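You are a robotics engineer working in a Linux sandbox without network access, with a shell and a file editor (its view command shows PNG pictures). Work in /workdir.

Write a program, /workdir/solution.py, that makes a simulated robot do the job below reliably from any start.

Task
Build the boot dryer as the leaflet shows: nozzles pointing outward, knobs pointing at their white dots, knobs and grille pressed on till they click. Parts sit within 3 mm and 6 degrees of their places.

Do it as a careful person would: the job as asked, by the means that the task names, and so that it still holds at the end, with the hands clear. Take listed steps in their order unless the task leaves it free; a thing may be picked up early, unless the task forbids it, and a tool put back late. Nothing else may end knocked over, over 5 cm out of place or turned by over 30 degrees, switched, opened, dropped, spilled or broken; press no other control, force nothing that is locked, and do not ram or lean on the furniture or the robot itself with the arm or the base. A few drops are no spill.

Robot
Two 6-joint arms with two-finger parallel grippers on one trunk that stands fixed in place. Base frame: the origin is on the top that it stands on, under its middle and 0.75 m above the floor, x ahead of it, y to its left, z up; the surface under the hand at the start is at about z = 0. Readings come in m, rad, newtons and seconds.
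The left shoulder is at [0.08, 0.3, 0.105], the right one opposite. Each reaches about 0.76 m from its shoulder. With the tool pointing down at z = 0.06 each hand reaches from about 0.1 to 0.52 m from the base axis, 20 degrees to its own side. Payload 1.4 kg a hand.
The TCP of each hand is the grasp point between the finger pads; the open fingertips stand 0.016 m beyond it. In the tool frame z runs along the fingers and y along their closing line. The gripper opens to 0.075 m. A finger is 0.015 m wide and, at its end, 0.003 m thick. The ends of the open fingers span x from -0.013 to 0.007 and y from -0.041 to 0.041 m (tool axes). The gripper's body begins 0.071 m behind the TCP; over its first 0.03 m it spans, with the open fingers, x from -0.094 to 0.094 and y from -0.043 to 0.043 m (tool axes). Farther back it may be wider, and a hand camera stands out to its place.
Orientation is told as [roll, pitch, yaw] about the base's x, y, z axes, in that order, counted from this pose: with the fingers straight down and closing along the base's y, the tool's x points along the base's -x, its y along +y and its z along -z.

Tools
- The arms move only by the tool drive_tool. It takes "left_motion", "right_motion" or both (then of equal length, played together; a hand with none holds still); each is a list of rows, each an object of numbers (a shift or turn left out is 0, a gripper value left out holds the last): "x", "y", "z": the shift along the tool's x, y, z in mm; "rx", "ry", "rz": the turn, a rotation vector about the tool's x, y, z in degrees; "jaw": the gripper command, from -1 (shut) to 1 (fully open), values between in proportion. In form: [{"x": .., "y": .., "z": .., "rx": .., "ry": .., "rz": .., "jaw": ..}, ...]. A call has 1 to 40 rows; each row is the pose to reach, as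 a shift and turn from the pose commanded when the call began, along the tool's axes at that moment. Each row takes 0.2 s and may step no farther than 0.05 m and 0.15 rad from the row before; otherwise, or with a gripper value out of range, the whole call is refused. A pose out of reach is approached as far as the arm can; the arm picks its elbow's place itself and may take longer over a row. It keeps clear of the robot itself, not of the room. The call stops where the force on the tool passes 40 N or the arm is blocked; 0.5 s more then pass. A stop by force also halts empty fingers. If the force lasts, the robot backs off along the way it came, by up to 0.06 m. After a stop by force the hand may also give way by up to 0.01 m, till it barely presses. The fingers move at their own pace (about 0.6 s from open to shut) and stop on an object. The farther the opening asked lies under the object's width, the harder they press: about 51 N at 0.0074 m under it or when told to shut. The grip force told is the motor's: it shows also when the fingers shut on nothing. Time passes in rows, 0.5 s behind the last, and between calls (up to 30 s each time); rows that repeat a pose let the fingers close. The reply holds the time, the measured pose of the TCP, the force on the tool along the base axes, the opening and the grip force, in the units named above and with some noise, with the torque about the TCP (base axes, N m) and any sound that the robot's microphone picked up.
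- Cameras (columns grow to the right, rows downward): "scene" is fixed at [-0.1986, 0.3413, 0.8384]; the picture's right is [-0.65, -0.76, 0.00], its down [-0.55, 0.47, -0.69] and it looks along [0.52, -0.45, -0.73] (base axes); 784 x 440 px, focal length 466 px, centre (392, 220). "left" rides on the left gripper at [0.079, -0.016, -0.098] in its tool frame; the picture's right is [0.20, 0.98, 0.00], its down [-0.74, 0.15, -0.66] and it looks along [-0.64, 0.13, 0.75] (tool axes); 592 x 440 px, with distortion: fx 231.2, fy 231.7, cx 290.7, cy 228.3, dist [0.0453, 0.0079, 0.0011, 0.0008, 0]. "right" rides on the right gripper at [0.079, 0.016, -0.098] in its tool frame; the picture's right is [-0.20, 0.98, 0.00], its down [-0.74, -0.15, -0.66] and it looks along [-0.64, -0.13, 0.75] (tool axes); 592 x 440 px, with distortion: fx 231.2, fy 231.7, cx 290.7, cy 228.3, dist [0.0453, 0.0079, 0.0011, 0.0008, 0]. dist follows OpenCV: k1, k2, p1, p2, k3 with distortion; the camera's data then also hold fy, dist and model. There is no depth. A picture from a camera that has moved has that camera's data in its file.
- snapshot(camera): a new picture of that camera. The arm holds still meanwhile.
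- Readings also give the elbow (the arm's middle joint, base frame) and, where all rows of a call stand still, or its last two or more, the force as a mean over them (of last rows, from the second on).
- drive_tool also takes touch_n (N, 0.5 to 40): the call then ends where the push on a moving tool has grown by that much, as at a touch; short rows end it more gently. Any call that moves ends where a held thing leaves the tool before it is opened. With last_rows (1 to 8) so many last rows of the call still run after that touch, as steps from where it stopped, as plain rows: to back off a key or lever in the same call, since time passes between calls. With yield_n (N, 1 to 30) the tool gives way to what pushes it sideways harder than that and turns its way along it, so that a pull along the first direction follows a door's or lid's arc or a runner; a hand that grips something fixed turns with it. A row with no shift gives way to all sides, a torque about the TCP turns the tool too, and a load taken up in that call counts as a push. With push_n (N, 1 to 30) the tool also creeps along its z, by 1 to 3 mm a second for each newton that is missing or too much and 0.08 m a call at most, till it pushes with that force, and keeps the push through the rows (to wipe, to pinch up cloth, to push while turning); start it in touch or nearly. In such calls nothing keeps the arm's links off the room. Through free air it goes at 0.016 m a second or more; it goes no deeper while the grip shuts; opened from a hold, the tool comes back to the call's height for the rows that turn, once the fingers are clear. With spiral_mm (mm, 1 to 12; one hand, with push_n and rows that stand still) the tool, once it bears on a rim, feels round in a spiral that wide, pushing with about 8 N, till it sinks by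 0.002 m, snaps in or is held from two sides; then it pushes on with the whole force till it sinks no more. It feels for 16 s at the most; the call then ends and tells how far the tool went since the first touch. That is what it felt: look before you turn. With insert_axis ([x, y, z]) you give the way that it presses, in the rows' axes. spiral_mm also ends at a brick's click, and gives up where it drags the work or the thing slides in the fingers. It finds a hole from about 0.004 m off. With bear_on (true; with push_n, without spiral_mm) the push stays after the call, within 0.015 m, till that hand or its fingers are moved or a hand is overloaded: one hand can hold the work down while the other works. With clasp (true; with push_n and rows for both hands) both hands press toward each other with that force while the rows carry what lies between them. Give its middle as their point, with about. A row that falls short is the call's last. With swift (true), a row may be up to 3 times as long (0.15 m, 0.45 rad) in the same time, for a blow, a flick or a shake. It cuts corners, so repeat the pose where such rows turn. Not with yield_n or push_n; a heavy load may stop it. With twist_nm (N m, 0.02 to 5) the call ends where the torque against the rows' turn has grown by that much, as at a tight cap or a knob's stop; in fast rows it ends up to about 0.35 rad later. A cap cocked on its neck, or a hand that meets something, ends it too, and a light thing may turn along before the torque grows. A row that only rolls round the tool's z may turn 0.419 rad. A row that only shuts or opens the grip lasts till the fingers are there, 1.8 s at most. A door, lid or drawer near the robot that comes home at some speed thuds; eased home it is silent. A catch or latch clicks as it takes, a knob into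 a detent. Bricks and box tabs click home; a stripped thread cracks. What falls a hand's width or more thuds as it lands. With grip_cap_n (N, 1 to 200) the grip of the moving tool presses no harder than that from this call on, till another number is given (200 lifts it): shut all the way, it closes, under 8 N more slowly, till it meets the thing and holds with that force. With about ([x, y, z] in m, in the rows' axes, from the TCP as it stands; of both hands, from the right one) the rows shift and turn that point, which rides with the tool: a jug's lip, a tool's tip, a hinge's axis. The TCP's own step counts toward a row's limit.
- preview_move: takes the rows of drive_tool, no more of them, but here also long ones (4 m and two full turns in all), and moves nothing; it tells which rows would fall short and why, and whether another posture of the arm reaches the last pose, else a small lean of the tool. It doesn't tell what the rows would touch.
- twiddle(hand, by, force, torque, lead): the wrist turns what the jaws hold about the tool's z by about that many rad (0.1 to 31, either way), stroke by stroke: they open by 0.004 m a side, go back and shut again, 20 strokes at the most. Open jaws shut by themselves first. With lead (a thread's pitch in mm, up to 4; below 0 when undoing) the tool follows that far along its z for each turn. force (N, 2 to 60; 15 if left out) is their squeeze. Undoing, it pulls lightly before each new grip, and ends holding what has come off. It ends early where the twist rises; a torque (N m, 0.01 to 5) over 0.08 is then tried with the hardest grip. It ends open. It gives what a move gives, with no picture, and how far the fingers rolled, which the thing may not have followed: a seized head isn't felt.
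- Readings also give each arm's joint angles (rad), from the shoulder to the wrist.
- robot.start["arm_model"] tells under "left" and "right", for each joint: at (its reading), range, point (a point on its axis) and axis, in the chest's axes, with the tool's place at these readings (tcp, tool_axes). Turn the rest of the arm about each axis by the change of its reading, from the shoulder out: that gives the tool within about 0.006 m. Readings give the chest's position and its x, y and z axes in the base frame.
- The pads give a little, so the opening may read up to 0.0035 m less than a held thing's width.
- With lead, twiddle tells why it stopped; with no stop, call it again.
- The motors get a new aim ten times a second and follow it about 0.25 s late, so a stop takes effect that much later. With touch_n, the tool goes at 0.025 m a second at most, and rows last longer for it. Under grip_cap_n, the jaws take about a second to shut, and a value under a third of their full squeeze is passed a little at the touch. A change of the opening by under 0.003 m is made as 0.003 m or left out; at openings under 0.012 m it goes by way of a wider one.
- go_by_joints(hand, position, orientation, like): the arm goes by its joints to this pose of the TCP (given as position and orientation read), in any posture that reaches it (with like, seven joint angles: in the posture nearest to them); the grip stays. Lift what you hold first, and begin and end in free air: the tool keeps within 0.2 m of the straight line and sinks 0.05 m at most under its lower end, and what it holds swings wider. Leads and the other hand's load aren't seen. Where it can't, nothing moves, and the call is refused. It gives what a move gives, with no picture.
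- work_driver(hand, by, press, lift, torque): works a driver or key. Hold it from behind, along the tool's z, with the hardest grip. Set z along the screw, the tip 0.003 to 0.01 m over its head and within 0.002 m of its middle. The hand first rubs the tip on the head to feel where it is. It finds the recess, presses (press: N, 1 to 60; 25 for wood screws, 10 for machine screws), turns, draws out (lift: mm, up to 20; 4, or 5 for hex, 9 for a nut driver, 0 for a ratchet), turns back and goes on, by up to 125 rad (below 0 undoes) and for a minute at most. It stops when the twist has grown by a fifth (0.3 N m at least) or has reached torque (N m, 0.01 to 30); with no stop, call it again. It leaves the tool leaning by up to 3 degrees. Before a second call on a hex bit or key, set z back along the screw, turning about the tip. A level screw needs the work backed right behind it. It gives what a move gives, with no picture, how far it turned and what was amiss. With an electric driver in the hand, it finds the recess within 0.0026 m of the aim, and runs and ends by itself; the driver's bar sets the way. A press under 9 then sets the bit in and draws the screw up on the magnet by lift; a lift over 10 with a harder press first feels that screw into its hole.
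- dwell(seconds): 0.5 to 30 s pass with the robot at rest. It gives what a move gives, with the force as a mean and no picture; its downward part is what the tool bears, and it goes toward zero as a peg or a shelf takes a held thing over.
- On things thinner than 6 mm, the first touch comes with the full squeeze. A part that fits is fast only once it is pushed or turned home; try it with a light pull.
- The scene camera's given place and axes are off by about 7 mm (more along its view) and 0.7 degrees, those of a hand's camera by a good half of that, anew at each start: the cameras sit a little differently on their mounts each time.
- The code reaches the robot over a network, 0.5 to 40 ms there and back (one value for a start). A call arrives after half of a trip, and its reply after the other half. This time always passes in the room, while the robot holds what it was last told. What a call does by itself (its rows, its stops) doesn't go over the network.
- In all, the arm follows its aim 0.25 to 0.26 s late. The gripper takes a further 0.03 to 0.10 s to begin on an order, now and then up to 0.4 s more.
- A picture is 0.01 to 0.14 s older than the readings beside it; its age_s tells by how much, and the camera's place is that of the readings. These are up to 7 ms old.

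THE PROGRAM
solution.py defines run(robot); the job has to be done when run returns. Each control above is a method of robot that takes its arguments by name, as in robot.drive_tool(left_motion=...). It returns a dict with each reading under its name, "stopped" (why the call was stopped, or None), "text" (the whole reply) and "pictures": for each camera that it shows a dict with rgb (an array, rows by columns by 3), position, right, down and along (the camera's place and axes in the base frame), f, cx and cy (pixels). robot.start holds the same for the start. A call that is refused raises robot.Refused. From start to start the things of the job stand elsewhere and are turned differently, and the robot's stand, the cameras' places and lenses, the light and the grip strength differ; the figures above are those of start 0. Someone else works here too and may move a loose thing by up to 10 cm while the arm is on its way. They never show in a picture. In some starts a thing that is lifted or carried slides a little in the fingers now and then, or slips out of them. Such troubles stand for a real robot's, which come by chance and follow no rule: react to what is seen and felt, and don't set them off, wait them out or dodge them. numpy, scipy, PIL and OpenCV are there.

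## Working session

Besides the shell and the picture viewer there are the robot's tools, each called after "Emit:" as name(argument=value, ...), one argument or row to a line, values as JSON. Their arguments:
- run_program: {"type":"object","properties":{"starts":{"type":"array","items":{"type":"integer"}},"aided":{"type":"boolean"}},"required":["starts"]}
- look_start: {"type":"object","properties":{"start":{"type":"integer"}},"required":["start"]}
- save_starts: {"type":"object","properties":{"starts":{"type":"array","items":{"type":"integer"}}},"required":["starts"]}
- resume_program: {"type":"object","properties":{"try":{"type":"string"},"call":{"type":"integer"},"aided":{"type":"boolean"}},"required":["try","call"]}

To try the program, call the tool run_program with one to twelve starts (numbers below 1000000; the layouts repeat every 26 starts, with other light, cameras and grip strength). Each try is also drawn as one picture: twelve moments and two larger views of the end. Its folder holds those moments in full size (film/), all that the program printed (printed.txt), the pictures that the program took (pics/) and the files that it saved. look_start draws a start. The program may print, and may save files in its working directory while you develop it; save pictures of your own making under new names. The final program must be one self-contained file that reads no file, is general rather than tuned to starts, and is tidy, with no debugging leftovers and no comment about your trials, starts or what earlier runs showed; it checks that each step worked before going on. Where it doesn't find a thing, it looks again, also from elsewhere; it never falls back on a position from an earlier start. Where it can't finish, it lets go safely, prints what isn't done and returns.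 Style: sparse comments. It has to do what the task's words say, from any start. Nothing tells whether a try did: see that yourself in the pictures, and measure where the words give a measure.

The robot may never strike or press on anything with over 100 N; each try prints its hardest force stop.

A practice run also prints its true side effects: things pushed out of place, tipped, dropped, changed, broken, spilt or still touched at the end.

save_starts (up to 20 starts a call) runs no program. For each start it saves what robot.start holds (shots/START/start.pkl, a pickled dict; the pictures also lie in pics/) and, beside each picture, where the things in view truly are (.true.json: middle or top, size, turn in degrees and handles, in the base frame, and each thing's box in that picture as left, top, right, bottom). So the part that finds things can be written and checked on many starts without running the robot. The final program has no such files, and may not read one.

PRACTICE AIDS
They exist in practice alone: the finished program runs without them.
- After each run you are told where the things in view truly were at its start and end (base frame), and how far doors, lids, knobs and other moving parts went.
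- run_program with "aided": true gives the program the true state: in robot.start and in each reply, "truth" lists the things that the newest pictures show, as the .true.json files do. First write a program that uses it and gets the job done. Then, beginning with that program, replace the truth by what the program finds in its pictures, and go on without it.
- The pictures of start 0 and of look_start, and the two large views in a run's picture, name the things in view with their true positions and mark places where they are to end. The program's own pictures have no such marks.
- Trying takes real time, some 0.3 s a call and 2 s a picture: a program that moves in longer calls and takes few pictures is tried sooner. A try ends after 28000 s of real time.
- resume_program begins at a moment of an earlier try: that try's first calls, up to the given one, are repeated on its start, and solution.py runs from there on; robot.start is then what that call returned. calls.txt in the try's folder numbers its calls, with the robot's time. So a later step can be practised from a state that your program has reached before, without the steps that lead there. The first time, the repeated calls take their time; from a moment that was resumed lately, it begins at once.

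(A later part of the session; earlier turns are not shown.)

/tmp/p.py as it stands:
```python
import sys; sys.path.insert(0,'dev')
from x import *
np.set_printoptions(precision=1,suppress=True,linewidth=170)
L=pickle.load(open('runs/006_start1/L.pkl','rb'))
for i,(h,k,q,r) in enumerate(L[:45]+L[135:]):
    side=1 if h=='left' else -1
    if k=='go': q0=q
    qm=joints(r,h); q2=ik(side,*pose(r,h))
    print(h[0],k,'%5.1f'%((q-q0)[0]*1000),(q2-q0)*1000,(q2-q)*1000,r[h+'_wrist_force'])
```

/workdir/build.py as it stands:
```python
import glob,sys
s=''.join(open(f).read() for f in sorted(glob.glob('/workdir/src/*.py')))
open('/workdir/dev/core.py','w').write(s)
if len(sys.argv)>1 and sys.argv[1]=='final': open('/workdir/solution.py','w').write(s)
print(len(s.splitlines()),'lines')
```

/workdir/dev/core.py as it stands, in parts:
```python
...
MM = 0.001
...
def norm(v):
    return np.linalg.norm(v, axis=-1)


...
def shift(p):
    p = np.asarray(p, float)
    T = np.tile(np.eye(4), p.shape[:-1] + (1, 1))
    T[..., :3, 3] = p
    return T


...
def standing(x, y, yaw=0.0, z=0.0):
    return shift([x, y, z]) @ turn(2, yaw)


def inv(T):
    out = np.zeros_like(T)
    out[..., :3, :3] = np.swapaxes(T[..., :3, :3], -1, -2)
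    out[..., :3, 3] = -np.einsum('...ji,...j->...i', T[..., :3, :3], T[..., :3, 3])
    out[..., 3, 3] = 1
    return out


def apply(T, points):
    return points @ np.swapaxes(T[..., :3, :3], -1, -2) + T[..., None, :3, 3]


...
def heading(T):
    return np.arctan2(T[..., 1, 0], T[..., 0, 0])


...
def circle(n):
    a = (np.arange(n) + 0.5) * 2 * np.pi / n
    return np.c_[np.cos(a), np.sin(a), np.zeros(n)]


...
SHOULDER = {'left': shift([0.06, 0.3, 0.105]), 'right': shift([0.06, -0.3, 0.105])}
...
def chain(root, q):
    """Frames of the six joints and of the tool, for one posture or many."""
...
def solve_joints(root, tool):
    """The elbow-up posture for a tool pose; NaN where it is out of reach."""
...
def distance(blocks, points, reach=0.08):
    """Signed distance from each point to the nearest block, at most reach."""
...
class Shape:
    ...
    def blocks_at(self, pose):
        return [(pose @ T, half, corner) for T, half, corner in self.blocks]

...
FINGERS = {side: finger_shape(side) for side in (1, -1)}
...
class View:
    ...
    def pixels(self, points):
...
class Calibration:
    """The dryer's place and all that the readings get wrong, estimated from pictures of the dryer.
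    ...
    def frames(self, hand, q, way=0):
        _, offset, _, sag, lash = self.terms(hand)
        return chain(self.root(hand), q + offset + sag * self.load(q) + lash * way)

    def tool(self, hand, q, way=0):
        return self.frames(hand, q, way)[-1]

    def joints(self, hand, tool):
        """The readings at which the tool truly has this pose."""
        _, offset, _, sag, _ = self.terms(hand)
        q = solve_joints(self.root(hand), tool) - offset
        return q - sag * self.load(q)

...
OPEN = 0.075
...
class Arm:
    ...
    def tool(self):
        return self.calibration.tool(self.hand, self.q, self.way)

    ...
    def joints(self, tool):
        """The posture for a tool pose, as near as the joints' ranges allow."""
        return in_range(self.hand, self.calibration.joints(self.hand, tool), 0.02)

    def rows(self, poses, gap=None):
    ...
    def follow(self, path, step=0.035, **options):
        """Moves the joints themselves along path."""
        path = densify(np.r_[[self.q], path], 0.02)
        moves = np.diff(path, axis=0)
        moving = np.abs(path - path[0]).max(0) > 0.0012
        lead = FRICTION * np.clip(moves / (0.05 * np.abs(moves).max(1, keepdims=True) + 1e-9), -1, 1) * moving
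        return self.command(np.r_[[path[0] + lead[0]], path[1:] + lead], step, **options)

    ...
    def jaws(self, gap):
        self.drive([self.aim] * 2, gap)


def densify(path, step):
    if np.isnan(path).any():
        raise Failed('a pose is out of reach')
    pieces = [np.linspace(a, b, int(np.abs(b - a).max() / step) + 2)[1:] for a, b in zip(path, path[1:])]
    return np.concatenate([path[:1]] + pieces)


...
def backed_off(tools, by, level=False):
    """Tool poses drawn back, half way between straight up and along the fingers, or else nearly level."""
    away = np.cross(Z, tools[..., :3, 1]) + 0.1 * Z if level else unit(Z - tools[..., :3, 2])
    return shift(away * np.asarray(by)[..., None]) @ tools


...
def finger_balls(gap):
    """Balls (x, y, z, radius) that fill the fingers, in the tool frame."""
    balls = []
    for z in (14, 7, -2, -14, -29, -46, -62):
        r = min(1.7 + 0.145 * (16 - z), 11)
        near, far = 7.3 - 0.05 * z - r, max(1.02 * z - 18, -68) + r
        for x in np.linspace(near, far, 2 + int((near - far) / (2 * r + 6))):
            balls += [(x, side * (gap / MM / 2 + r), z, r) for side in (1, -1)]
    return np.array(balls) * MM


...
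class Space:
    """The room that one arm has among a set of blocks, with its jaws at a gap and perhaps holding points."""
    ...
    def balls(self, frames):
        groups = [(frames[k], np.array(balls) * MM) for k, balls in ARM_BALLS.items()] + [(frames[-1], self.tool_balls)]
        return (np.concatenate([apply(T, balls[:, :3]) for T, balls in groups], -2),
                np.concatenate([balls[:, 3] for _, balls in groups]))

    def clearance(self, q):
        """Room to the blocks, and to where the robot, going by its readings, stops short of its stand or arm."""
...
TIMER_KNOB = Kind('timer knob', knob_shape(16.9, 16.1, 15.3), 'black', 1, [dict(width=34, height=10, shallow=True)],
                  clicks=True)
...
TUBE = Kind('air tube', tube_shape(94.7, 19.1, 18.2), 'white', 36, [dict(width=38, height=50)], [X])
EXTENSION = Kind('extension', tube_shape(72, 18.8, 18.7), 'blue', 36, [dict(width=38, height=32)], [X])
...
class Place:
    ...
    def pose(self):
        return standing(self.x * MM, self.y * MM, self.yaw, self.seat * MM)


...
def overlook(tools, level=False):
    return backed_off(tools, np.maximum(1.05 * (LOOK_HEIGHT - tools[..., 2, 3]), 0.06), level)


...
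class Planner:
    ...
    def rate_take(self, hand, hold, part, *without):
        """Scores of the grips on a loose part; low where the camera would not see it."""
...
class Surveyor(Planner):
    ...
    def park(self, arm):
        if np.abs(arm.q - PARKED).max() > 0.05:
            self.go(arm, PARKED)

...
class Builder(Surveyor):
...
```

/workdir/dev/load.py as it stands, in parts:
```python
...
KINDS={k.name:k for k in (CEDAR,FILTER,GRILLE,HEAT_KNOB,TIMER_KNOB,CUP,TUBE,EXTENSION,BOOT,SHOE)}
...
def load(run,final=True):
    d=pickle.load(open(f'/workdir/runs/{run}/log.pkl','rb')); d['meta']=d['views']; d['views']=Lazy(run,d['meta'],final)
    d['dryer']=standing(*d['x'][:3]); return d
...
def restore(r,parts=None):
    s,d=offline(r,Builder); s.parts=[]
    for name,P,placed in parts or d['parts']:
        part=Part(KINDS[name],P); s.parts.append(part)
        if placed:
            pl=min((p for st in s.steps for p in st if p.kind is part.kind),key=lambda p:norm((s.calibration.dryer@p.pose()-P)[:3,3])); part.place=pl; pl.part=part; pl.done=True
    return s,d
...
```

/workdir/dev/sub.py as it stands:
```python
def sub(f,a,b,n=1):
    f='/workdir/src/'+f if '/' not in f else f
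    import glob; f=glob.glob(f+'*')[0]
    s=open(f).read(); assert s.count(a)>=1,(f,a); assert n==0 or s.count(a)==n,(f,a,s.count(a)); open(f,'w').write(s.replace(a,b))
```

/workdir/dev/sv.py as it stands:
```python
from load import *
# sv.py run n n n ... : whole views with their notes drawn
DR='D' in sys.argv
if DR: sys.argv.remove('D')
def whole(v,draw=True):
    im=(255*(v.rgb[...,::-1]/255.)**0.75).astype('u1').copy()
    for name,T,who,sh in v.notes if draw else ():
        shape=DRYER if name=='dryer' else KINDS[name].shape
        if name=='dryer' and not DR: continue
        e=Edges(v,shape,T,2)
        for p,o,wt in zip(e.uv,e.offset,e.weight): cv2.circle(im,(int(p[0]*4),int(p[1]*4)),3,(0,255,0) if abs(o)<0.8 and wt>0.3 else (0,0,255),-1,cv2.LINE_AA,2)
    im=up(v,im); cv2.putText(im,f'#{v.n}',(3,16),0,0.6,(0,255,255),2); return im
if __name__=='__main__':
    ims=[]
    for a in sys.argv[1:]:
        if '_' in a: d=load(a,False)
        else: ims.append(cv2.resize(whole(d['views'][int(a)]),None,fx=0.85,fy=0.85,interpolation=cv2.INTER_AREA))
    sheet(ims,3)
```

```bash
cd /workdir/dev; sed -n 188,199p ../runs/032_start132/debug.txt | cut -c1-200; cat mv.py; python3 mv.py 032_start132 595 630; python3 sv.py 032_start132 89 91 92 93 95 97
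```

```text
    home True miss [ 0.1 -0.3 -1.2]
    sight 87 left True [-1.2  0.2  0.2  0.1  0.1 -0. ] 0.67 301
    measure 87 inspect drip cup [-0.9  0.8  1.6 -0.2 -0.1 -0. ] 0.82 152
    inspect drip cup [-0.9  0.8  1.6 -0.2 -0.1  0. ] sound True
578s CARRY drip cup right relay from [ 149. -297.] to [ 192. -291.] yaw 98 tilt -36 w 60 score 30 keep 12 wall 651
    measure 89 approach drip cup [-0.4  1.5  0.6  0.   0.  -0. ] 0.85 192
    measure 90 approach drip cup [-0.5  0.4 -0.4 -0.   0.   0. ] 0.81 184
      settle True [ 0.  -0.2  1.1] [ 0.1  0.2 -0. ]
      settle True [ 1.1 -0.2 -0.5] [0.1 0.3 0.1]
    grasp gap -1.2 force 51.6
    held 91 True [-0.  -0.   0.3  0.  -0.1  0. ] 0.6 159
!! 612:F the arm was held up@put_down
from load import *
# mv.py run t0 t1 : moves
d=load(sys.argv[1]); c=calib(d)
for m in d['moves']:
    if float(sys.argv[2])<=m['t']<=float(sys.argv[3]):
        rd=chain(SHOULDER[m['hand']],m['q'])[-1]
        print(f"{m['t']:.1f} {m['hand'][0]} {m['who']:10s} n{m['n']} gap{m['gap']*1000:.0f} tool",(m['tool'][:3,3]*1000).round(0),'short',mm(inv(rd)@m['aim']),'q',np.round((solve_joints(SHOULDER[m["hand"]],m["aim"])-m["q"])*1000).astype(int),np.round(m["q"]*1000).astype(int),'F',m['F'],m['stopped'] or '')
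595.8 r command    n11 gap74 tool [ 164. -305.   53.] short [ 0.1  3.1  3.9 -0.5  0.6  0.6] q [  6  11  11 -12 -13  14] [-301  133 2287 1297  -94   93] F [0.2, -0.5, 1.2] 
597.6 r command    n3 gap74 tool [ 157. -301.   36.] short [-0.9  2.3  3.3 -0.5  0.4  0.5] q [  2  13   7 -14 -11  11] [-291  157 2348 1215 -100  101] F [-0.9, -0.4, 1.4] 
598.5 r command    n2 gap74 tool [ 159. -301.   34.] short [-5.4  2.3 -1.6 -0.5 -0.9  0.2] q [  1   5 -12 -10  -7   6] [-289  167 2344 1205 -100  103] F [-1.3, 0.4, 0.7] 
600.0 r command    n5 gap74 tool [ 153. -298.   18.] short [ 0.1  1.   3.1 -0.5  0.3  0.3] q [ -2   7   9 -13  -8   3] [-287  196 2395 1130 -105  112] F [0.3, -0.4, 0.8] 
600.9 r command    n2 gap74 tool [ 154. -298.   18.] short [-8.   1.6 -3.5 -0.7 -2.4 -1. ] q [ -2 -14 -12 -17  -7 -14] [-286  196 2394 1129 -106  111] F [-1.5, 0.3, -0.2] 
601.9 r command    n2 gap74 tool [ 153. -298.   18.] short [-8.5 -0.9 -2.9  0.2 -2.5 -1. ] q [ -2 -14 -11 -20   8 -14] [-287  193 2395 1128 -102  107] F [-0.3, 0.4, -1.4] 
603.0 r jaws       n2 gap59 tool [ 154. -298.   18.] short [-7.8 -1.7 -3.   0.3 -2.4 -0.8] q [ -4 -15 -10 -17  12 -13] [-285  194 2394 1125 -106  105] F [-0.8, 1.1, 0.2] 
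604.5 r command    n5 gap59 tool [ 155. -298.   56.] short [ 1.3  0.5 -5.1  0.1 -0.5 -0. ] q [  2 -14 -15  21   1   3] [-287   81 2324 1303 -108  106] F [-0.3, 0.1, -2.3] 
607.6 r command    n10 gap59 tool [ 185. -300.   82.] short [ 0.6 -2.5 -6.3  1.3 -0.6 -0.9] q [  9 -13 -18  17  17  -8] [ 204   32 2156 1389   93 -198] F [-0.3, -0.7, -1.6] 
610.1 r command    n10 gap59 tool [ 205. -299.   83.] short [-22.7  18.2  16.6  -6.2  -2.7  -7.7] q [  15   57   41  -89 -125 -119] [ 699   84 2226 1357  439 -382] F [1.0, -3.3, 18.6] 
612.0 r command    n3 gap59 tool [ 206. -299.   83.] short [-24.2  22.7  16.4  -7.7  -3.4  -7.3] q [  14   56   40  -87 -153 -112] [ 699   85 2227 1355  445 -389] F [0.9, -4.1, 19.0] 
615.6 r command    n8 gap59 tool [ 219. -318.   99.] short [-0.4  0.3 -3.5 -0.2 -1.1  1.2] q [ -1 -14  -9   5  -8  14] [ 343  -28 2112 1366  344 -280] F [-0.4, 0.1, -1.0] 
617.8 r command    n8 gap59 tool [ 218. -318.  102.] short [-1.6  0.1 -6.  -0.5 -1.1  1. ] q [ -7 -10 -21  11  -8  10] [  -3  -76 2058 1361  100  -63] F [-0.5, 0.3, -1.5] 
620.3 r command    n10 gap59 tool [ 170. -295.   56.] short [ 1.6  1.8  2.3 -0.9  0.5  1.1] q [ -5   1  11  -6 -15  14] [-373  107 2303 1293 -170  213] F [-0.5, 0.5, 0.8] 
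622.1 r command    n5 gap59 tool [ 168. -294.   21.] short [ 0.1  0.2  3.  -0.6  0.5  0.6] q [ -7   9   9 -11  -7   4] [-370  200 2369 1135 -171  213] F [0.3, -0.1, 1.0] 
623.0 r command    n2 gap59 tool [ 170. -295.   20.] short [-5.5  3.2 -1.4 -1.  -0.6  0.8] q [ -6  10 -13 -10 -12  11] [-376  205 2368 1126 -171  214] F [-0.7, 1.5, -0.1] 
624.4 r command    n4 gap59 tool [ 172. -296.   17.] short [-16.1  -1.5   4.9   0.5  -3.3  -0.3] q [ -4  12   4 -71  22   0] [-372  208 2366 1115 -167  214] F [0.3, 0.3, 4.2] 
625.5 r command    n3 gap59 tool [ 172. -296.   18.] short [-0.5 -0.1  0.4  0.2 -0.1 -0. ] q [ 2  2  0 -2  3  2] [-374  206 2366 1118 -169  212] F [0.2, -0.6, -0.1] 
626.6 r jaws       n2 gap74 tool [ 172. -296.   18.] short [-0.5 -0.1  0.4  0.3 -0.1 -0.1] q [ 3  2 -1 -2  3  1] [-375  206 2366 1117 -170  213] F [-0.4, 0.3, 0.8] 
629.0 r command    n9 gap74 tool [ 183. -307.   70.] short [-1.  -1.1 -5.2  0.2 -1.1 -0.6] q [ -3 -13 -17  12   8 -11] [-400  126 2206 1365 -153  193] F [-0.2, 0.8, -1.6] 
```

View /workdir/v/a.png

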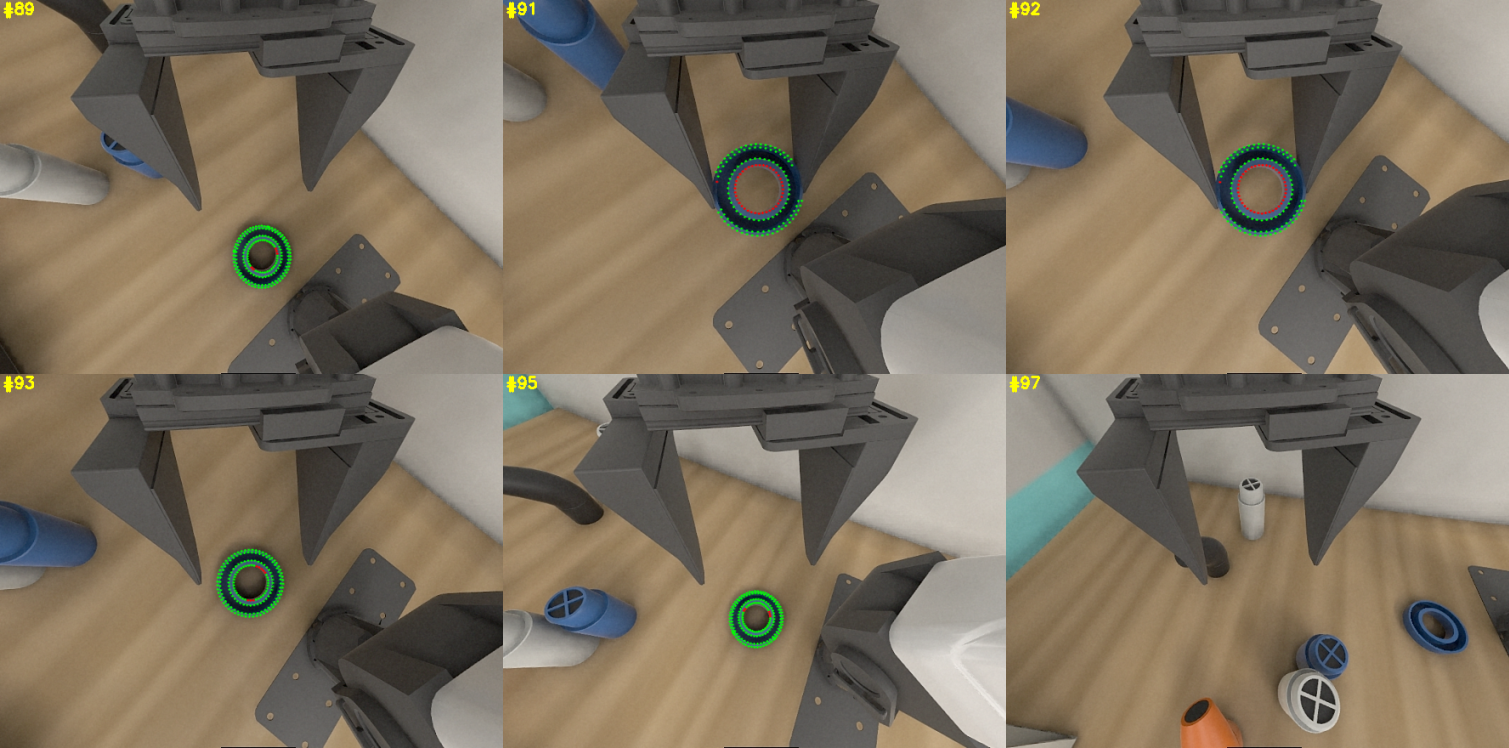

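```bash
cd /workdir/dev; cat > t77.py <<'EOF'
from load import *
np.set_printoptions(precision=0,suppress=True,linewidth=200)
r='032_start132'
s,d=restore(r,load(r)['initial'])
ext=min((p for p in s.parts if p.kind is EXTENSION),key=lambda p:norm(p.pose[:2,3]-[0.306,-0.269]))
tube=min((p for p in s.parts if p.kind is TUBE),key=lambda p:norm(p.pose[:2,3]-[0.325,-0.201]))
print(ext.pose[:3,3]*1000,tube.pose[:3,3]*1000)
Q=np.array([[-287,81,2324,1303,-108,106],[204,32,2156,1389,93,-198],[699,84,2226,1357,439,-382],[714,141,2267,1268,314,-501]])*0.001
for q in densify(Q,0.1):
    T=s.calibration.tool('right',q); out=[]
    for p in (ext,tube):
        sp=Space(s.calibration,'right',p.kind.shape.blocks_at(p.pose),0.059)
        C,R=sp.balls(s.calibration.frames('right',q)); D=distance(sp.blocks,C)-R; k=D.argmin()
        top=apply(inv(T)@p.pose,np.array([[0,0,p.kind.shape.corners[:,2].max()]]))[0]
        out+= [round(D.min()*1000),apply(inv(T),C[k][None])[0]*1000,'top',top*1000,'|']
    print(q*1000,*out)
q=Q[2]; T=s.calibration.tool('right',q)
for P in ([309,-223,72],[326,-188,94.7]): print(apply(inv(T),np.array([P])*MM)*1000, apply(inv(s.calibration.frames('right',q)[3]),np.array([P])*MM)*1000)
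print(T.round(2)*100)
for m in d['moves']:
    if 607<m['t']<613: print(m['F'],m['M'],np.array(m['M'])*100)
EOF
python3 t77.py
```

```text
[ 306. -270.    0.] [ 324. -202.    0.]
[-287.   81. 2324. 1303. -108.  106.] 26 [ -42.   10. -240.] top [-85. 100. -79.] | 26 [ -42.   10. -240.] top [-58. 168. -87.] |
[-189.   71. 2290. 1320.  -68.   45.] 22 [-76.  30. -90.] top [-99.  80. -79.] | 26 [ -43.    7. -240.] top [-82. 150. -94.] |
[ -91.   61. 2257. 1337.  -28.  -16.] 12 [-85.  34. -80.] top [-110.   57.  -75.] | 26 [ -44.    4. -240.] top [-103.  128.  -97.] |
[   8.   52. 2223. 1355.   13.  -76.] 16 [-85.  34. -80.] top [-116.   34.  -69.] | 26 [ -44.    1. -240.] top [-120.  103.  -97.] |
[ 106.   42. 2190. 1372.   53. -137.] 24 [-85.  11. -80.] top [-117.   11.  -59.] | 26 [ -44.   -2. -240.] top [-132.   76.  -93.] |
[ 204.   32. 2156. 1389.   93. -198.] 26 [ -43.   -5. -240.] top [-114.  -11.  -47.] | 26 [ -43.   -5. -240.] top [-139.   47.  -86.] |
[ 303.   42. 2170. 1383.  162. -235.] 26 [ -43.  -10. -240.] top [-110.  -29.  -49.] | 26 [ -43.  -10. -240.] top [-140.   22.  -95.] |
[ 402.   53. 2184. 1376.  231. -272.] 25 [-54. -40. -46.] top [-102.  -45.  -47.] | 26 [ -41.  -15. -239.] top [-137.   -5.  -99.] |
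[ 501.   63. 2198. 1370.  301. -308.] 20 [-54. -40. -46.] top [-92. -59. -42.] | 21 [-76. -30. -90.] top [-130.  -30.  -99.] |
[ 600.   74. 2212. 1363.  370. -345.] 19 [-54. -40. -46.] top [-80. -71. -33.] | 16 [-76. -30. -90.] top [-120.  -53.  -94.] |
[ 699.   84. 2226. 1357.  439. -382.] 24 [-54. -40. -46.] top [-67. -79. -21.] | 18 [-76. -30. -90.] top [-106.  -73.  -84.] |
[ 706.  113. 2246. 1312.  376. -442.] 25 [-54. -40. -46.] top [-50. -90. -33.] | 20 [-76. -30. -90.] top [-91. -83. -95.] |
[ 714.  141. 2267. 1268.  314. -501.] 26 [ -36.  -19. -237.] top [-34. -98. -46.] | 23 [-76. -30. -90.] top [ -76.  -91. -107.] |
[[-99. -64. -52.]] [[-71. -86. 161.]]
[[-115.  -69.  -94.]] [[-88. -70. 123.]]
[[-40. -91. -13.  21.]
 [-67.  39. -63. -30.]
 [ 62. -17. -76.   8.]
 [  0.   0.   0. 100.]]
[-0.3, -0.7, -1.6] [0.02, -0.03, -0.06] [ 2. -3. -6.]
[1.0, -3.3, 18.6] [1.43, -1.68, -0.49] [ 143. -168.  -49.]
[0.9, -4.1, 19.0] [1.49, -1.71, -0.39] [ 149. -171.  -39.]
```

```bash
cd /workdir/dev; cat > t78.py <<'EOF'
from load import *
d=load('032_start132'); ims=[]
idx=[min((i for i,e in enumerate(d['meta']) if e['camera']=='right' and i>20),key=lambda i:abs(d['meta'][i]['gap']-g)) for g in (0.075,0.029)]
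for i in idx:
    v=d['views'][i]; print(i,v.gap); S=2.6
    im=cv2.resize((255*(v.rgb[...,::-1]/255.)**0.6).astype('u1'),None,fx=S,fy=S,interpolation=cv2.INTER_CUBIC)
    for side,f in FINGERS.items():
        T=inv(v.mount)@shift(side*v.gap/2*Y)
        for u,w in (v.pixels(apply(T,f.corners))+.5)*S: cv2.circle(im,(int(u),int(w)),3,(0,0,255),-1)
    ims.append(im[::-1,::-1][:int(270*S),int(50*S):int(540*S)])
cv2.imwrite('/workdir/v/a.png',np.vstack(ims))
EOF
python3 t78.py
```

```text
22 0.075
55 0.0273
```

View /workdir/v/a.png

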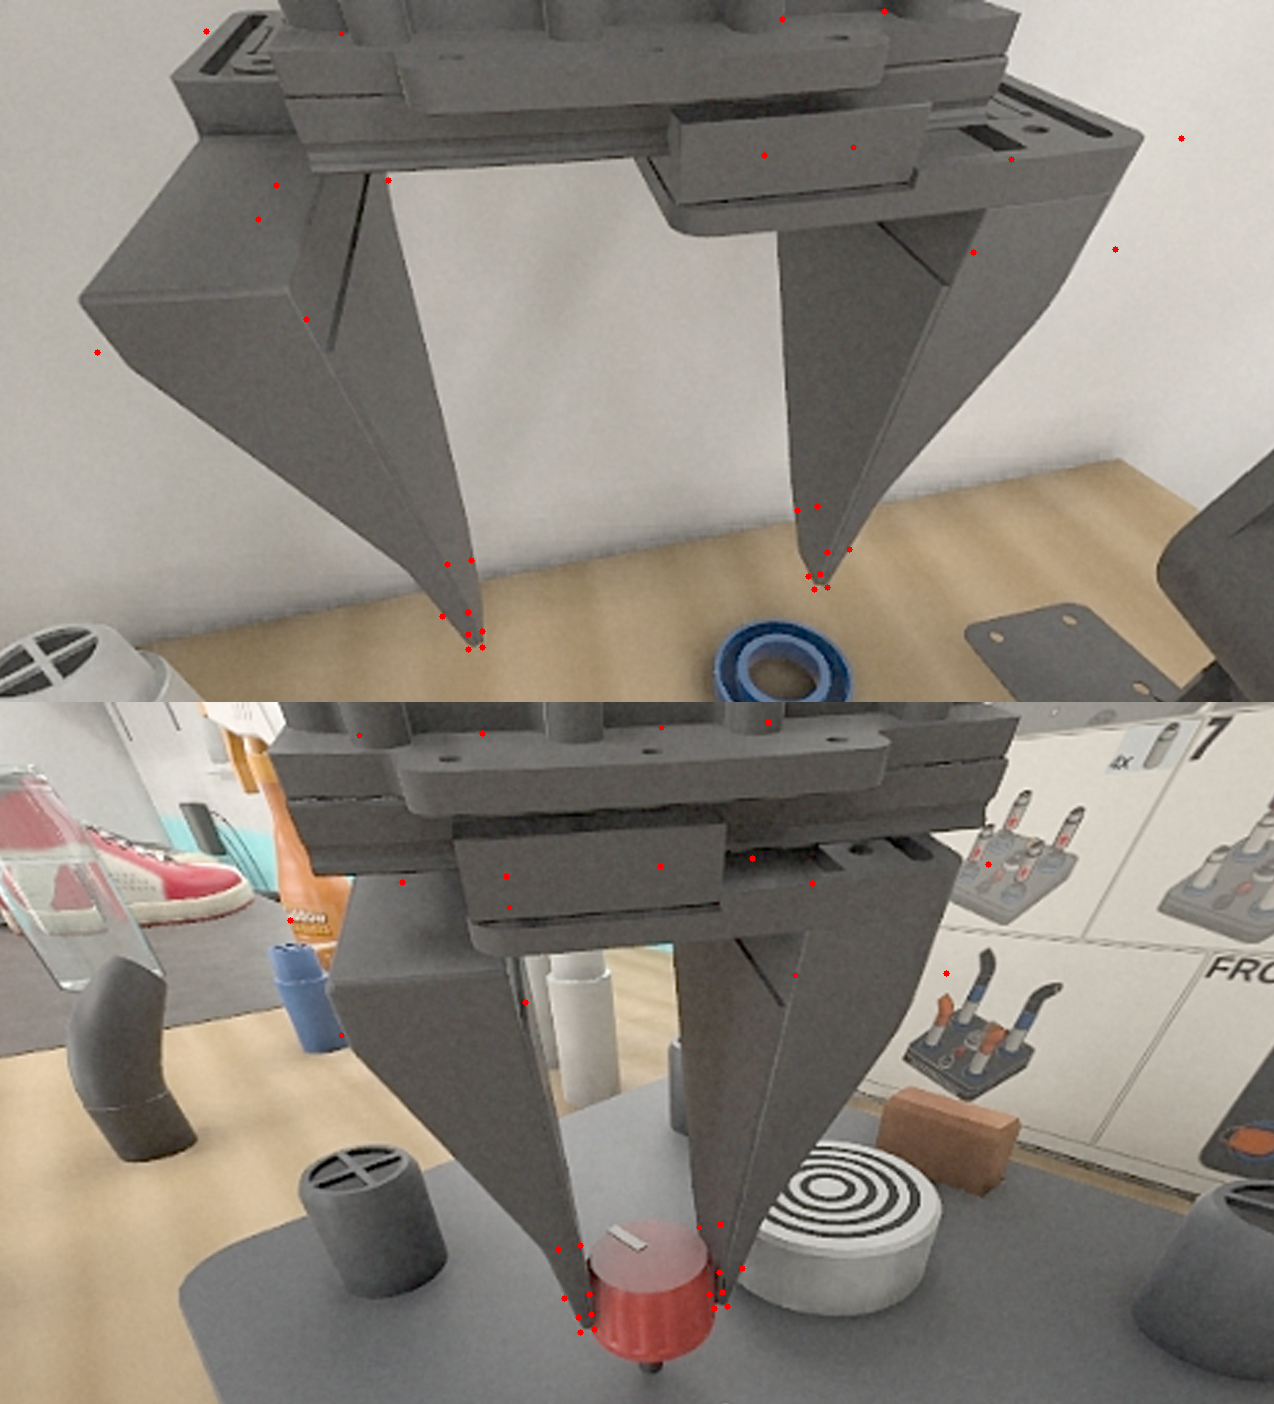

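```bash
cd /workdir/dev; cat > t79.py <<'EOF'
from load import *
from scipy.optimize import least_squares
d=load('032_start132'); A,B=d['views'][22],d['views'][55]
def px(X,Y): return np.array([(1539-(X+130))/2.6-.5,(1144-Y)/2.6-.5])
for name,side,a,b in [('R plate outer top',1,(1142,137),(960,150)),('R plate outer bottom',1,(1113,192),(940,198)),('R knee',1,(1050,310),(895,335)),('R plate inner bottom',1,(690,237),(490,254)),('R carriage top in',1,(668,122),(455,138)),('L outer corner',-1,(80,298),(328,283)),('L 2',-1,(130,365),(352,348)),('L inner',-1,(290,292),(505,270))]:
    f=lambda p:np.r_[A.pixels(apply(inv(A.mount),(p*MM+side*A.gap/2*Y)[None]))[0]-px(*a),B.pixels(apply(inv(B.mount),(p*MM+side*B.gap/2*Y)[None]))[0]-px(*b)]
    r=least_squares(f,[0,side*10,-50]); print(name,r.x,r.fun)
# left hand picture and a side view by the scene camera
i=min((i for i,e in enumerate(d['meta']) if e['camera']=='left' and i>20),key=lambda i:abs(d['meta'][i]['gap']-0.075))
v=d['views'][i]; im=cv2.resize((255*(v.rgb[...,::-1]/255.)**0.6).astype('u1'),None,fx=1.6,fy=1.6,interpolation=cv2.INTER_CUBIC)[::-1,::-1][:430]
cv2.imwrite('/workdir/v/a.png',im)
EOF
python3 t79.py
```

```text
R plate outer top [-4967154.8 -4304850.6  1694621.6] [ 35.   -2.5 -35.    2.5]
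R plate outer bottom [-3920999.8 -3389260.7  1620994.5] [ 33.3  -1.2 -33.3   1.2]
R knee [-3403017.1 -2963065.1  2183214.4] [ 29.8  -4.8 -29.8   4.8]
R plate inner bottom [-6224863.2  -665904.9  2623445. ] [ 38.5  -3.3 -38.5   3.3]
R carriage top in [-6433944.4  -516931.7  1733564.2] [ 41.   -3.1 -41.    3.1]
L outer corner [-5707589.   2642881.4  2552379.4] [-47.7   2.9  47.7  -2.9]
L 2 [-4738154.4  2212013.7  2618570.4] [-42.7   3.3  42.7  -3.3]
L inner [-5245932.4  1031603.7  2369816.4] [-41.3   4.2  41.3  -4.2]
```

View /workdir/v/a.png

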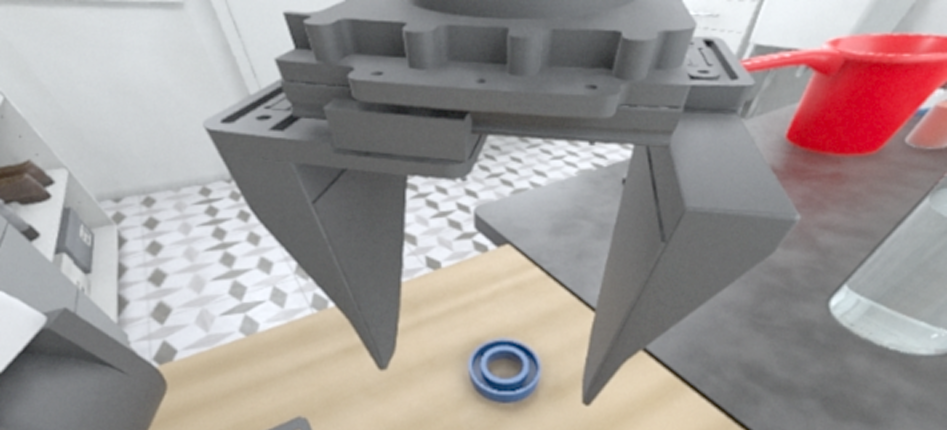

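```bash
cd /workdir/dev; sed -i 's/^    f=lambda p:/    side=-side\n    f=lambda p:/' t79.py; python3 t79.py; cat guard.py | head -70
```

```text
R plate outer top [  3.8 -24.6 -69. ] [ 0.2  1.7 -0.2 -1.7]
R plate outer bottom [  4.2 -24.1 -63.6] [ 0.4  2.9 -0.3 -2.9]
R knee [  9.3 -20.1 -49.6] [-0.1 -0.8  0.1  0.8]
R plate inner bottom [  5.8  33.4 -63.7] [-0. -0.  0.  0.]
R carriage top in [ -0.8  34.9 -73.2] [-0.1 -0.8  0.   0.8]
L outer corner [  5.8  24.4 -61.7] [ 0.   0.2 -0.  -0.2]
L 2 [  5.4  24.9 -53.7] [-0.  -0.2  0.   0.2]
L inner [  5.3   4.9 -61.2] [ 0.1  1.1 -0.1 -1.2]
import t50
from load import *
XG=np.load('/workdir/dev/guard_x.npy')
def guard(hand,poses,gap):
    n=len(poses); t50.B=[None]*n; t50.side=np.full(n,-1 if hand=='left' else 1); t50.gap=np.full(n,gap*1000)
    F=np.stack(chain(SHOULDER[hand],solve_joints(SHOULDER[hand],poses)),1); F[...,:3,3]*=1000; t50.F=F
    r=np.tile(SHOULDER[hand],(n,1,1)); r[:,:3,3]*=1000; t50.root=r
    t=t50.table(XG); keys=list(t); d=np.array(list(t.values())); return d.min(0),[keys[i] for i in d.argmin(0)]
```

```bash
cd /workdir/dev; cat t50.py | cut -c1-260; cat exp4.py | cut -c1-240; ls -la guard*; grep -l guard_ t*.py
```

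```text
from load import *
from scipy.optimize import least_squares
import collections
B=[b for b in pickle.load(open('guard_b.pkl','rb'))]
kind=np.array([0 if b[3]=='free' else 2 if b[3]=='inside' else 1 for b in B]); side=np.array([-1 if b[0]=='left' else 1 for b in B]); gap=np.array([b[1] for b in B])*1000
F=np.array([chain(SHOULDER[b[0]],solve_joints(SHOULDER[b[0]],b[2])) for b in B]); F[...,:3,3]*=1000
root=np.array([SHOULDER[b[0]] for b in B]); root[:,:3,3]*=1000
P=dict(m=15,px0=-94,px1=10,py=43,pz0=-101,pz1=-71,pc=2,cx=82,cy=16,cz=-101,chx=21,chy=21,chz=12,mr=38,mz=-130,wr=46,w3=54,
 post_x=63,post_r=40,post_top=70,pl0=38,pl1=82,ply=90,plz=43,l0=-40,l1=45,ly0=-40,ly1=40,lz0=-40,lz1=30,ur=40,uy=0,ux=0,foot_r=37,foot_z=36,foot_x=0,foot_y=0,ox=20,oy=0,sx=-0.386,sy=0,pr=12,fw=0,ftip=16,fx=6,fr=-68,fy=24)
names=list(P); x0=np.array([P[k] for k in names],float); scale=np.array([0.2 if k in('sx','sy') else 12. for k in names])
def sbox(p,lo,hi,c=0):
    d=np.abs(p-(np.add(lo,hi))/2)-(np.subtract(hi,lo))/2+c; return norm(d.clip(0))+d.max(-1).clip(None,0)-c
def scyl(p,x,y,r,z0,z1):
    a=np.hypot(p[...,0]-x,p[...,1]-y)-r; b=np.abs(p[...,2]-(z0+z1)/2)-(z1-z0)/2; return np.hypot(a.clip(0),b.clip(0))+np.maximum(a,b).clip(None,0)
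G=grid(*[np.linspace(0,1,5)]*3).reshape(-1,3); G=G[((G==0)|(G==1)).any(1)]
G3=grid(*[np.linspace(0,1,3)]*3).reshape(-1,3)
MR={s:MOUNT[h][:3,:3] for h,s in (('left',-1),('right',1))}
def table(x):
    p=SimpleNamespace(**dict(zip(names,x))); n=len(B); groups={}
    lo=np.array([p.px0,-p.py,p.pz0])+p.pc; hi=np.array([p.px1,p.py,p.pz1])-p.pc
    groups['palm']=(apply(F[:,-1],lo+G*(hi-lo)),p.pc)
    cam=np.array([(G3*2-1)*[p.chx,p.chy,p.chz]@MR[s].T+[p.cx,p.cy*s,p.cz] for s in (-1,1)])[(side+1)//2]
    groups['cam']=(cam@np.swapaxes(F[:,-1,:3,:3],1,2)+F[:,-1,None,:3,3],0)
    ring=[np.array(v,float) for v in ([(p.fx,0,p.ftip),(2,0,p.ftip),(p.fx,3+p.fw,p.ftip),(2,3+p.fw,p.ftip)],[(p.fx,0,3),(-10,0,6),(p.fx,5+p.fw,3),(-10,5+p.fw,6)],[(10,3,-60),(p.fr,3,-48),(10,p.fy,-58),(p.fr,p.fy,-48)])]
    f=np.concatenate([ring[0]]+[ring[1]+(ring[2]-ring[1])*t for t in np.linspace(0,1,5)]); f=f[None]+gap[:,None,None]*Y/2; f=np.concatenate([f,f*[1,-1,1]],1)
    groups['finger']=(f@np.swapaxes(F[:,-1,:3,:3],1,2)+F[:,-1,None,:3,3],0)
    groups['motor']=(apply(F[:,-1],np.array([[-44,0,p.mz]])),p.mr)
    groups['w8']=(apply(F[:,3],np.array([[-58,0,66.]])),p.wr); groups['w7']=(apply(F[:,3],np.array([[0,0,0.]])),p.w3)
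    out={}
    for g,(pts,r) in groups.items():
        def inn(T): return (pts-T[:,None,:3,3])@T[:,:3,:3]
        loc=pts-root[:,None,:3,3]*[0,1,0]; u=inn(F[:,1]); l=inn(F[:,0])
        a=np.array([p.ox,p.oy,50]); dirn=unit(np.array([p.sx,p.sy,1])); t=((pts-a)@dirn).clip(0,800)
        for k,d in dict(post=scyl(loc,p.post_x,0,p.post_r,0,p.post_top),plate=sbox(loc,[p.pl0,-p.ply,0],[p.pl1,p.ply,p.plz]),link=sbox(l,[p.l0,p.ly0,p.lz0],[p.l1,p.ly1,p.lz1],8),
            upper=norm(u-[p.ux,p.uy,0]-u[...,2:].clip(0,264)*Z)-p.ur,foot=scyl(pts,p.foot_x,p.foot_y,p.foot_r,0,p.foot_z),pole=norm(pts-a-t[...,None]*dirn)-p.pr).items(): out[k,g]=d.min(1)-r-p.m
    return out
def res(x):
    d=np.min(list(table(x).values()),0); d=np.where(kind==0,d.clip(None,0),np.where(kind==2,d.clip(0),d)); return np.r_[d/1.5,(x-x0)/scale*2]
if __name__=='__main__':
    x=x0
    for fs in (4,1.5): x=least_squares(res,x,loss='soft_l1' if fs>2 else 'cauchy',f_scale=fs,x_scale=scale,max_nfev=25,diff_step=None).x
    print({k:round(v,3 if k in('sx','sy') else 1) for k,v in zip(names,x.tolist())}); t=table(x); keys=list(t); d=np.array(list(t.values())); best=d.argmin(0); d=d.min(0)
    print(np.percentile(d[kind==1],[1,5,25,50,75,95,99]),np.percentile(d[kind==0],[0,10,50]),np.percentile(d[kind==2],[50,90,100]))
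    for i,k in enumerate(keys):
        s=(best==i)&(kind==1)
        if s.sum()>3: print(k,s.sum(),np.percentile(d[s],[0,10,50,90,100]))
    np.save('guard_x.npy',x)
import sys; sys.path.insert(0,'/workdir/dev')
from core import *
import pickle
def main(robot):
    s=Surveyor(robot); DATA=[]; IN=pickle.load(open('/workdir/dev/guard_in.pkl','rb'))
    for arm in s.arms.values(): arm.follow([arm.q-[0,0.25,0,0,0,0]])
    for arm in s.arms.values(): s.park(arm)
    for hand,arm in s.arms.items():
        for gap,path,line in IN[hand]:
            if abs(arm.gap-gap)>0.004: arm.jaws(gap)
            try: text=robot.preview_move(**arm.rows(np.r_[chain(SHOULDER[hand],path)[-1],line]))['text']
            except robot.Refused as r: text='refused '+str(r)
            DATA.append((hand,arm.gap,line,len(path),text))
    pickle.dump(DATA,open('guard.pkl','wb')); print(len(DATA))
-rw-r--r-- 1 agent agent     487 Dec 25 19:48 guard.py
-rw-r--r-- 1 agent agent  355726 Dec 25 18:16 guard_b.pkl
-rw-r--r-- 1 agent agent 5446939 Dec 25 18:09 guard_in.pkl
-rw-r--r-- 1 agent agent     504 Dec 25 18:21 guard_x.npy
t47.py
t48.py
t49.py
t50.py
t59.py
```

```bash
cd /workdir/dev; cat > t80.py <<'EOF'
from load import *
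import core
B=pickle.load(open('guard_b.pkl','rb'))
kind=np.array([0 if b[3]=='free' else 2 if b[3]=='inside' else 1 for b in B]); print(np.bincount(kind), set(round(b[1],3) for b in B))
c=Calibration(); c.x[:]=0
def ev():
    return np.array([Space(c,b[0],[],b[1],keep_off=0).clearance(solve_joints(SHOULDER[b[0]],b[2])[None])[0] for b in B])*1000
def show(name):
    d=ev(); print(name,'boundary',np.percentile(d[kind==1],[1,5,25,50,75,95,99]),'free',np.percentile(d[kind==0],[0,10,50]),'inside',np.percentile(d[kind==2],[50,90,100])); return d
d0=show('now')
old=core.finger_balls
def new(gap):
    return np.r_[old(gap),np.array([(x,side*(gap/MM/2+y),z,r) for side in (1,-1) for x,y,z,r in ((-82,12,-63,11),(-89,20,-57,5),(1,20,-57,5))])*MM]
core.finger_balls=new
d1=show('block')
ch=(kind==1)&(d1<d0-0.5); print(ch.sum(),np.percentile(d0[ch],[5,25,50,75,95]),np.percentile(d1[ch],[5,25,50,75,95]))
def new(gap):
    return np.r_[old(gap),np.array([(x,side*(gap/MM/2+y),z,r) for side in (1,-1) for x,y,z,r in ((-82,12,-63,11),(-89,20,-57,5))])*MM]
core.finger_balls=new
d1=show('far only')
ch=(kind==1)&(d1<d0-0.5); print(ch.sum(),ch.any() and (np.percentile(d0[ch],[5,25,50,75,95]),np.percentile(d1[ch],[5,25,50,75,95])))
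print(np.load('guard_x.npy').round(1))
EOF
python3 t80.py
```

```text
[  94 1559   33] {0.019, 0.075, 0.045, 0.02}
now boundary [-6.4  0.1  8.5 15.  19.6 26.  26. ] free [-8.5 -5.7  0.5] inside [26. 26. 26.]
block boundary [-6.4  0.1  8.1 14.2 18.7 24.6 26. ] free [-8.5 -5.7  0.5] inside [26. 26. 26.]
187 [ 9.6 17.  20.7 24.7 26. ] [ 5.7 10.2 15.6 19.  22.9]
far only boundary [-6.4  0.1  8.1 14.4 18.8 24.7 26. ] free [-8.5 -5.7  0.5] inside [26. 26. 26.]
120 (array([10.1, 17.6, 21.9, 26. , 26. ]), array([ 5.3,  9. , 14.3, 18.4, 22.7]))
[ -16.8 -100.4   -8.8   43.8  -80.   -62.2   -6.6   83.8   18.3 -111.4   13.    11.2   15.8   36.3 -132.8   43.5   43.7   56.2   59.6   70.     7.   112.   119.6   75.8
  -40.    72.4  -50.7   43.9  -54.2   36.8   65.3    0.2   -7.9   66.6   66.2   -1.6    0.6   20.6   -2.5   -0.4    0.    33.     2.9   15.4    8.   -82.    31. ]
```

```bash
cd /workdir/dev; python3 - <<'EOF'
from load import *
print([(k.name,[int(h.allowed.sum()) for h in k.holds]) for k in KINDS.values()])
from sub import sub
sub('50','''    balls = []
    for z in (14, 7, -2, -14, -29, -46, -62):
        r = min(1.7 + 0.145 * (16 - z), 11)
        near, far = 7.3 - 0.05 * z - r, max(1.02 * z - 18, -68) + r
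        for x in np.linspace(near, far, 2 + int((near - far) / (2 * r + 6))):
            balls += [(x, side * (gap / MM / 2 + r), z, r) for side in (1, -1)]
    return np.array(balls) * MM
''','''    balls = [(-82, 12, -63, 11), (-89, 5, -57, 5), (-89, 20, -57, 5), (1, 20, -57, 5)]
    for z in (14, 7, -2, -14, -29, -46, -62):
        r = min(1.7 + 0.145 * (16 - z), 11)
        near, far = 7.3 - 0.05 * z - r, max(1.02 * z - 18, -68) + r
        balls += [(x, r, z, r) for x in np.linspace(near, far, 2 + int((near - far) / (2 * r + 6)))]
    return np.array([(x, side * (y + gap / MM / 2), z, r) for x, y, z, r in balls for side in (1, -1)]) * MM
''')
EOF
cd ..; python3 build.py; cd dev; python3 - <<'EOF'
from load import *
print([(k.name,[int(h.allowed.sum()) for h in k.holds]) for k in KINDS.values()])
EOF
cat t63.py | cut -c1-250
cat > exp5.py <<'EOF'
import sys; sys.path.insert(0,'/workdir/dev')
from load import *
import time
def main(robot):
    s0,d=restore('032_start154',load('032_start154')['initial'])
    s=Builder(robot); s.calibration.x[:]=s0.calibration.x; s.parts=s0.parts; s.room=s0.room; s.bounds=s0.bounds
    for arm in s.arms.values(): arm.follow([arm.q-[0,0.25,0,0,0,0]])
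    for arm in s.arms.values(): s.park(arm)
    part=next(p for p in s.parts if p.kind is TIMER_KNOB); part.pose=standing(0.126,-0.2345,heading(part.pose)); hold=TIMER_KNOB.holds[0]; out=[]
    for hand,arm in s.arms.items():
        s.keep_off=-0.012; sc=s.rate_take(hand,hold,part); K=list(zip(*np.nonzero(sc>0.002))); print(hand,len(K))
        K=[K[i] for i in np.random.default_rng(0).permutation(len(K))[:130]]
        for mode,(real,row) in enumerate([(OPEN,None),(OPEN,0.045),(0.045,None),(hold.opening,None)]):
            arm.jaws(real)
            for k in K[:130 if mode==3 else 40]:
                tool=part.pose@hold.grips[k]; q=arm.joints(tool); t0=time.time()
                one=robot.preview_move(**arm.rows(chain(SHOULDER[hand],q[None])[-1],row))['text']; t1=time.time()
                path=np.r_[np.linspace(arm.q,arm.joints(overlook(tool)),14)[1:],arm.joints(backed_off(tool,np.array([0.08,0.05,0.03,0.01,0,-0.002,-0.005])))]
                many=robot.preview_move(**arm.rows(chain(SHOULDER[hand],path)[-1],row))['text']
                out.append(dict(hand=hand,mode=mode,k=k,one=one,many=many,dt=(t1-t0,time.time()-t1),model=Space(s.calibration,hand,[],hold.opening,keep_off=0).clearance(q[None])[0],score=sc[k]))
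    pickle.dump(out,open('oracle.pkl','wb'))
EOF
cat > ../solution.py <<'EOF'
import sys; sys.path.insert(0,'/workdir/dev')
from exp5 import main
def run(robot): main(robot)
EOF
```

```text
[('cedar block', [840, 120, 120, 120, 120]), ('filter', [52, 2160]), ('grille', [2160]), ('heat knob', [2160]), ('timer knob', [2160]), ('drip cup', [2160]), ('air tube', [2160]), ('extension', [2160]), ('boot nozzle', [1021, 1541, 1637, 772]), ('shoe nozzle', [674, 1538, 1646, 582])]
2383 lines
[('cedar block', [840, 120, 120, 120, 120]), ('filter', [52, 2160]), ('grille', [2160]), ('heat knob', [2160]), ('timer knob', [2160]), ('drip cup', [2160]), ('air tube', [2160]), ('extension', [2160]), ('boot nozzle', [1021, 1541, 1637, 772]), ('shoe nozzle', [674, 1538, 1646, 582])]
from load import *
from t14 import simulate
import os
Ls=sorted(int(f[:-4]) for f in os.listdir('layouts'))
for L in (Ls[int(sys.argv[1][1]):: 2] if sys.argv[1][0]=='h' else map(int,sys.argv[1:])):
    r,parts=pickle.load(open(f'layouts/{L}.pkl','rb')); s,d=restore(r,parts); simulate(s,str(L))
```

Emit:
run_program(
  starts=[154],
)

```text
start 154: the program ran to its end; ended at 41 s after 470 calls; force stops 0; side effects: none; picture: runs/033_start154/film.png
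truly, at the start (base frame, m): boot dryer base middle [0.298, -0.086, 0.042], turned -87.0 degrees; dryer air filter middle [0.18, 0.332, 0.014], turned -67.0 degrees; cedar scent block middle [0.388, -0.287, 0.023], turned 15.0 degrees; drip cup middle [0.198, 0.233, 0.007], turned -12.0 degrees; shoe nozzle middle [0.345, 0.188, 0.04], turned 3.0 degrees; drip cup middle [0.057, -0.436, 0.007], turned -118.0 degrees; long air tube middle [0.31, -0.471, 0.048], turned -79.0 degrees; shoe nozzle middle [0.353, -0.371, 0.04], turned -90.0 degrees; drip cup middle [0.316, 0.353, 0.007], turned 109.0 degrees; long air tube middle [0.445, 0.289, 0.048], turned -137.0 degrees; short extension tube middle [0.469, 0.136, 0.036], turned -106.0 degrees; boot nozzle middle [0.168, 0.115, 0.048], turned 88.0 degrees; drip cup middle [0.434, -0.386, 0.007], turned 121.0 degrees; long air tube middle [0.472, -0.125, 0.048], turned -165.0 degrees; boot nozzle middle [0.416, -0.538, 0.048], turned -67.0 degrees; dryer intake grille middle [0.319, 0.117, 0.011], turned 87.0 degrees
truly, at the end (base frame, m): boot dryer base middle [0.298, -0.086, 0.042], turned -87.0 degrees; dryer air filter middle [0.18, 0.332, 0.014], turned -67.0 degrees; cedar scent block middle [0.388, -0.287, 0.023], turned 15.0 degrees; drip cup middle [0.198, 0.233, 0.007], turned -12.0 degrees; long air tube middle [0.244, 0.13, 0.048], turned 101.0 degrees; shoe nozzle middle [0.345, 0.188, 0.04], turned 3.0 degrees; drip cup middle [0.057, -0.436, 0.007], turned -118.0 degrees; long air tube middle [0.31, -0.471, 0.048], turned -79.0 degrees; shoe nozzle middle [0.353, -0.371, 0.04], turned -90.0 degrees; drip cup middle [0.316, 0.353, 0.007], turned 109.0 degrees; long air tube middle [0.445,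 0.289, 0.048], turned -137.0 degrees; short extension tube middle [0.469, 0.136, 0.036], turned -106.0 degrees; boot nozzle middle [0.168, 0.115, 0.048], turned 88.0 degrees; drip cup middle [0.434, -0.386, 0.007], turned 121.0 degrees; long air tube middle [0.472, -0.125, 0.048], turned -165.0 degrees; short extension tube middle [0.58, -0.491, 0.036], turned -157.0 degrees
left 12
right 60
```

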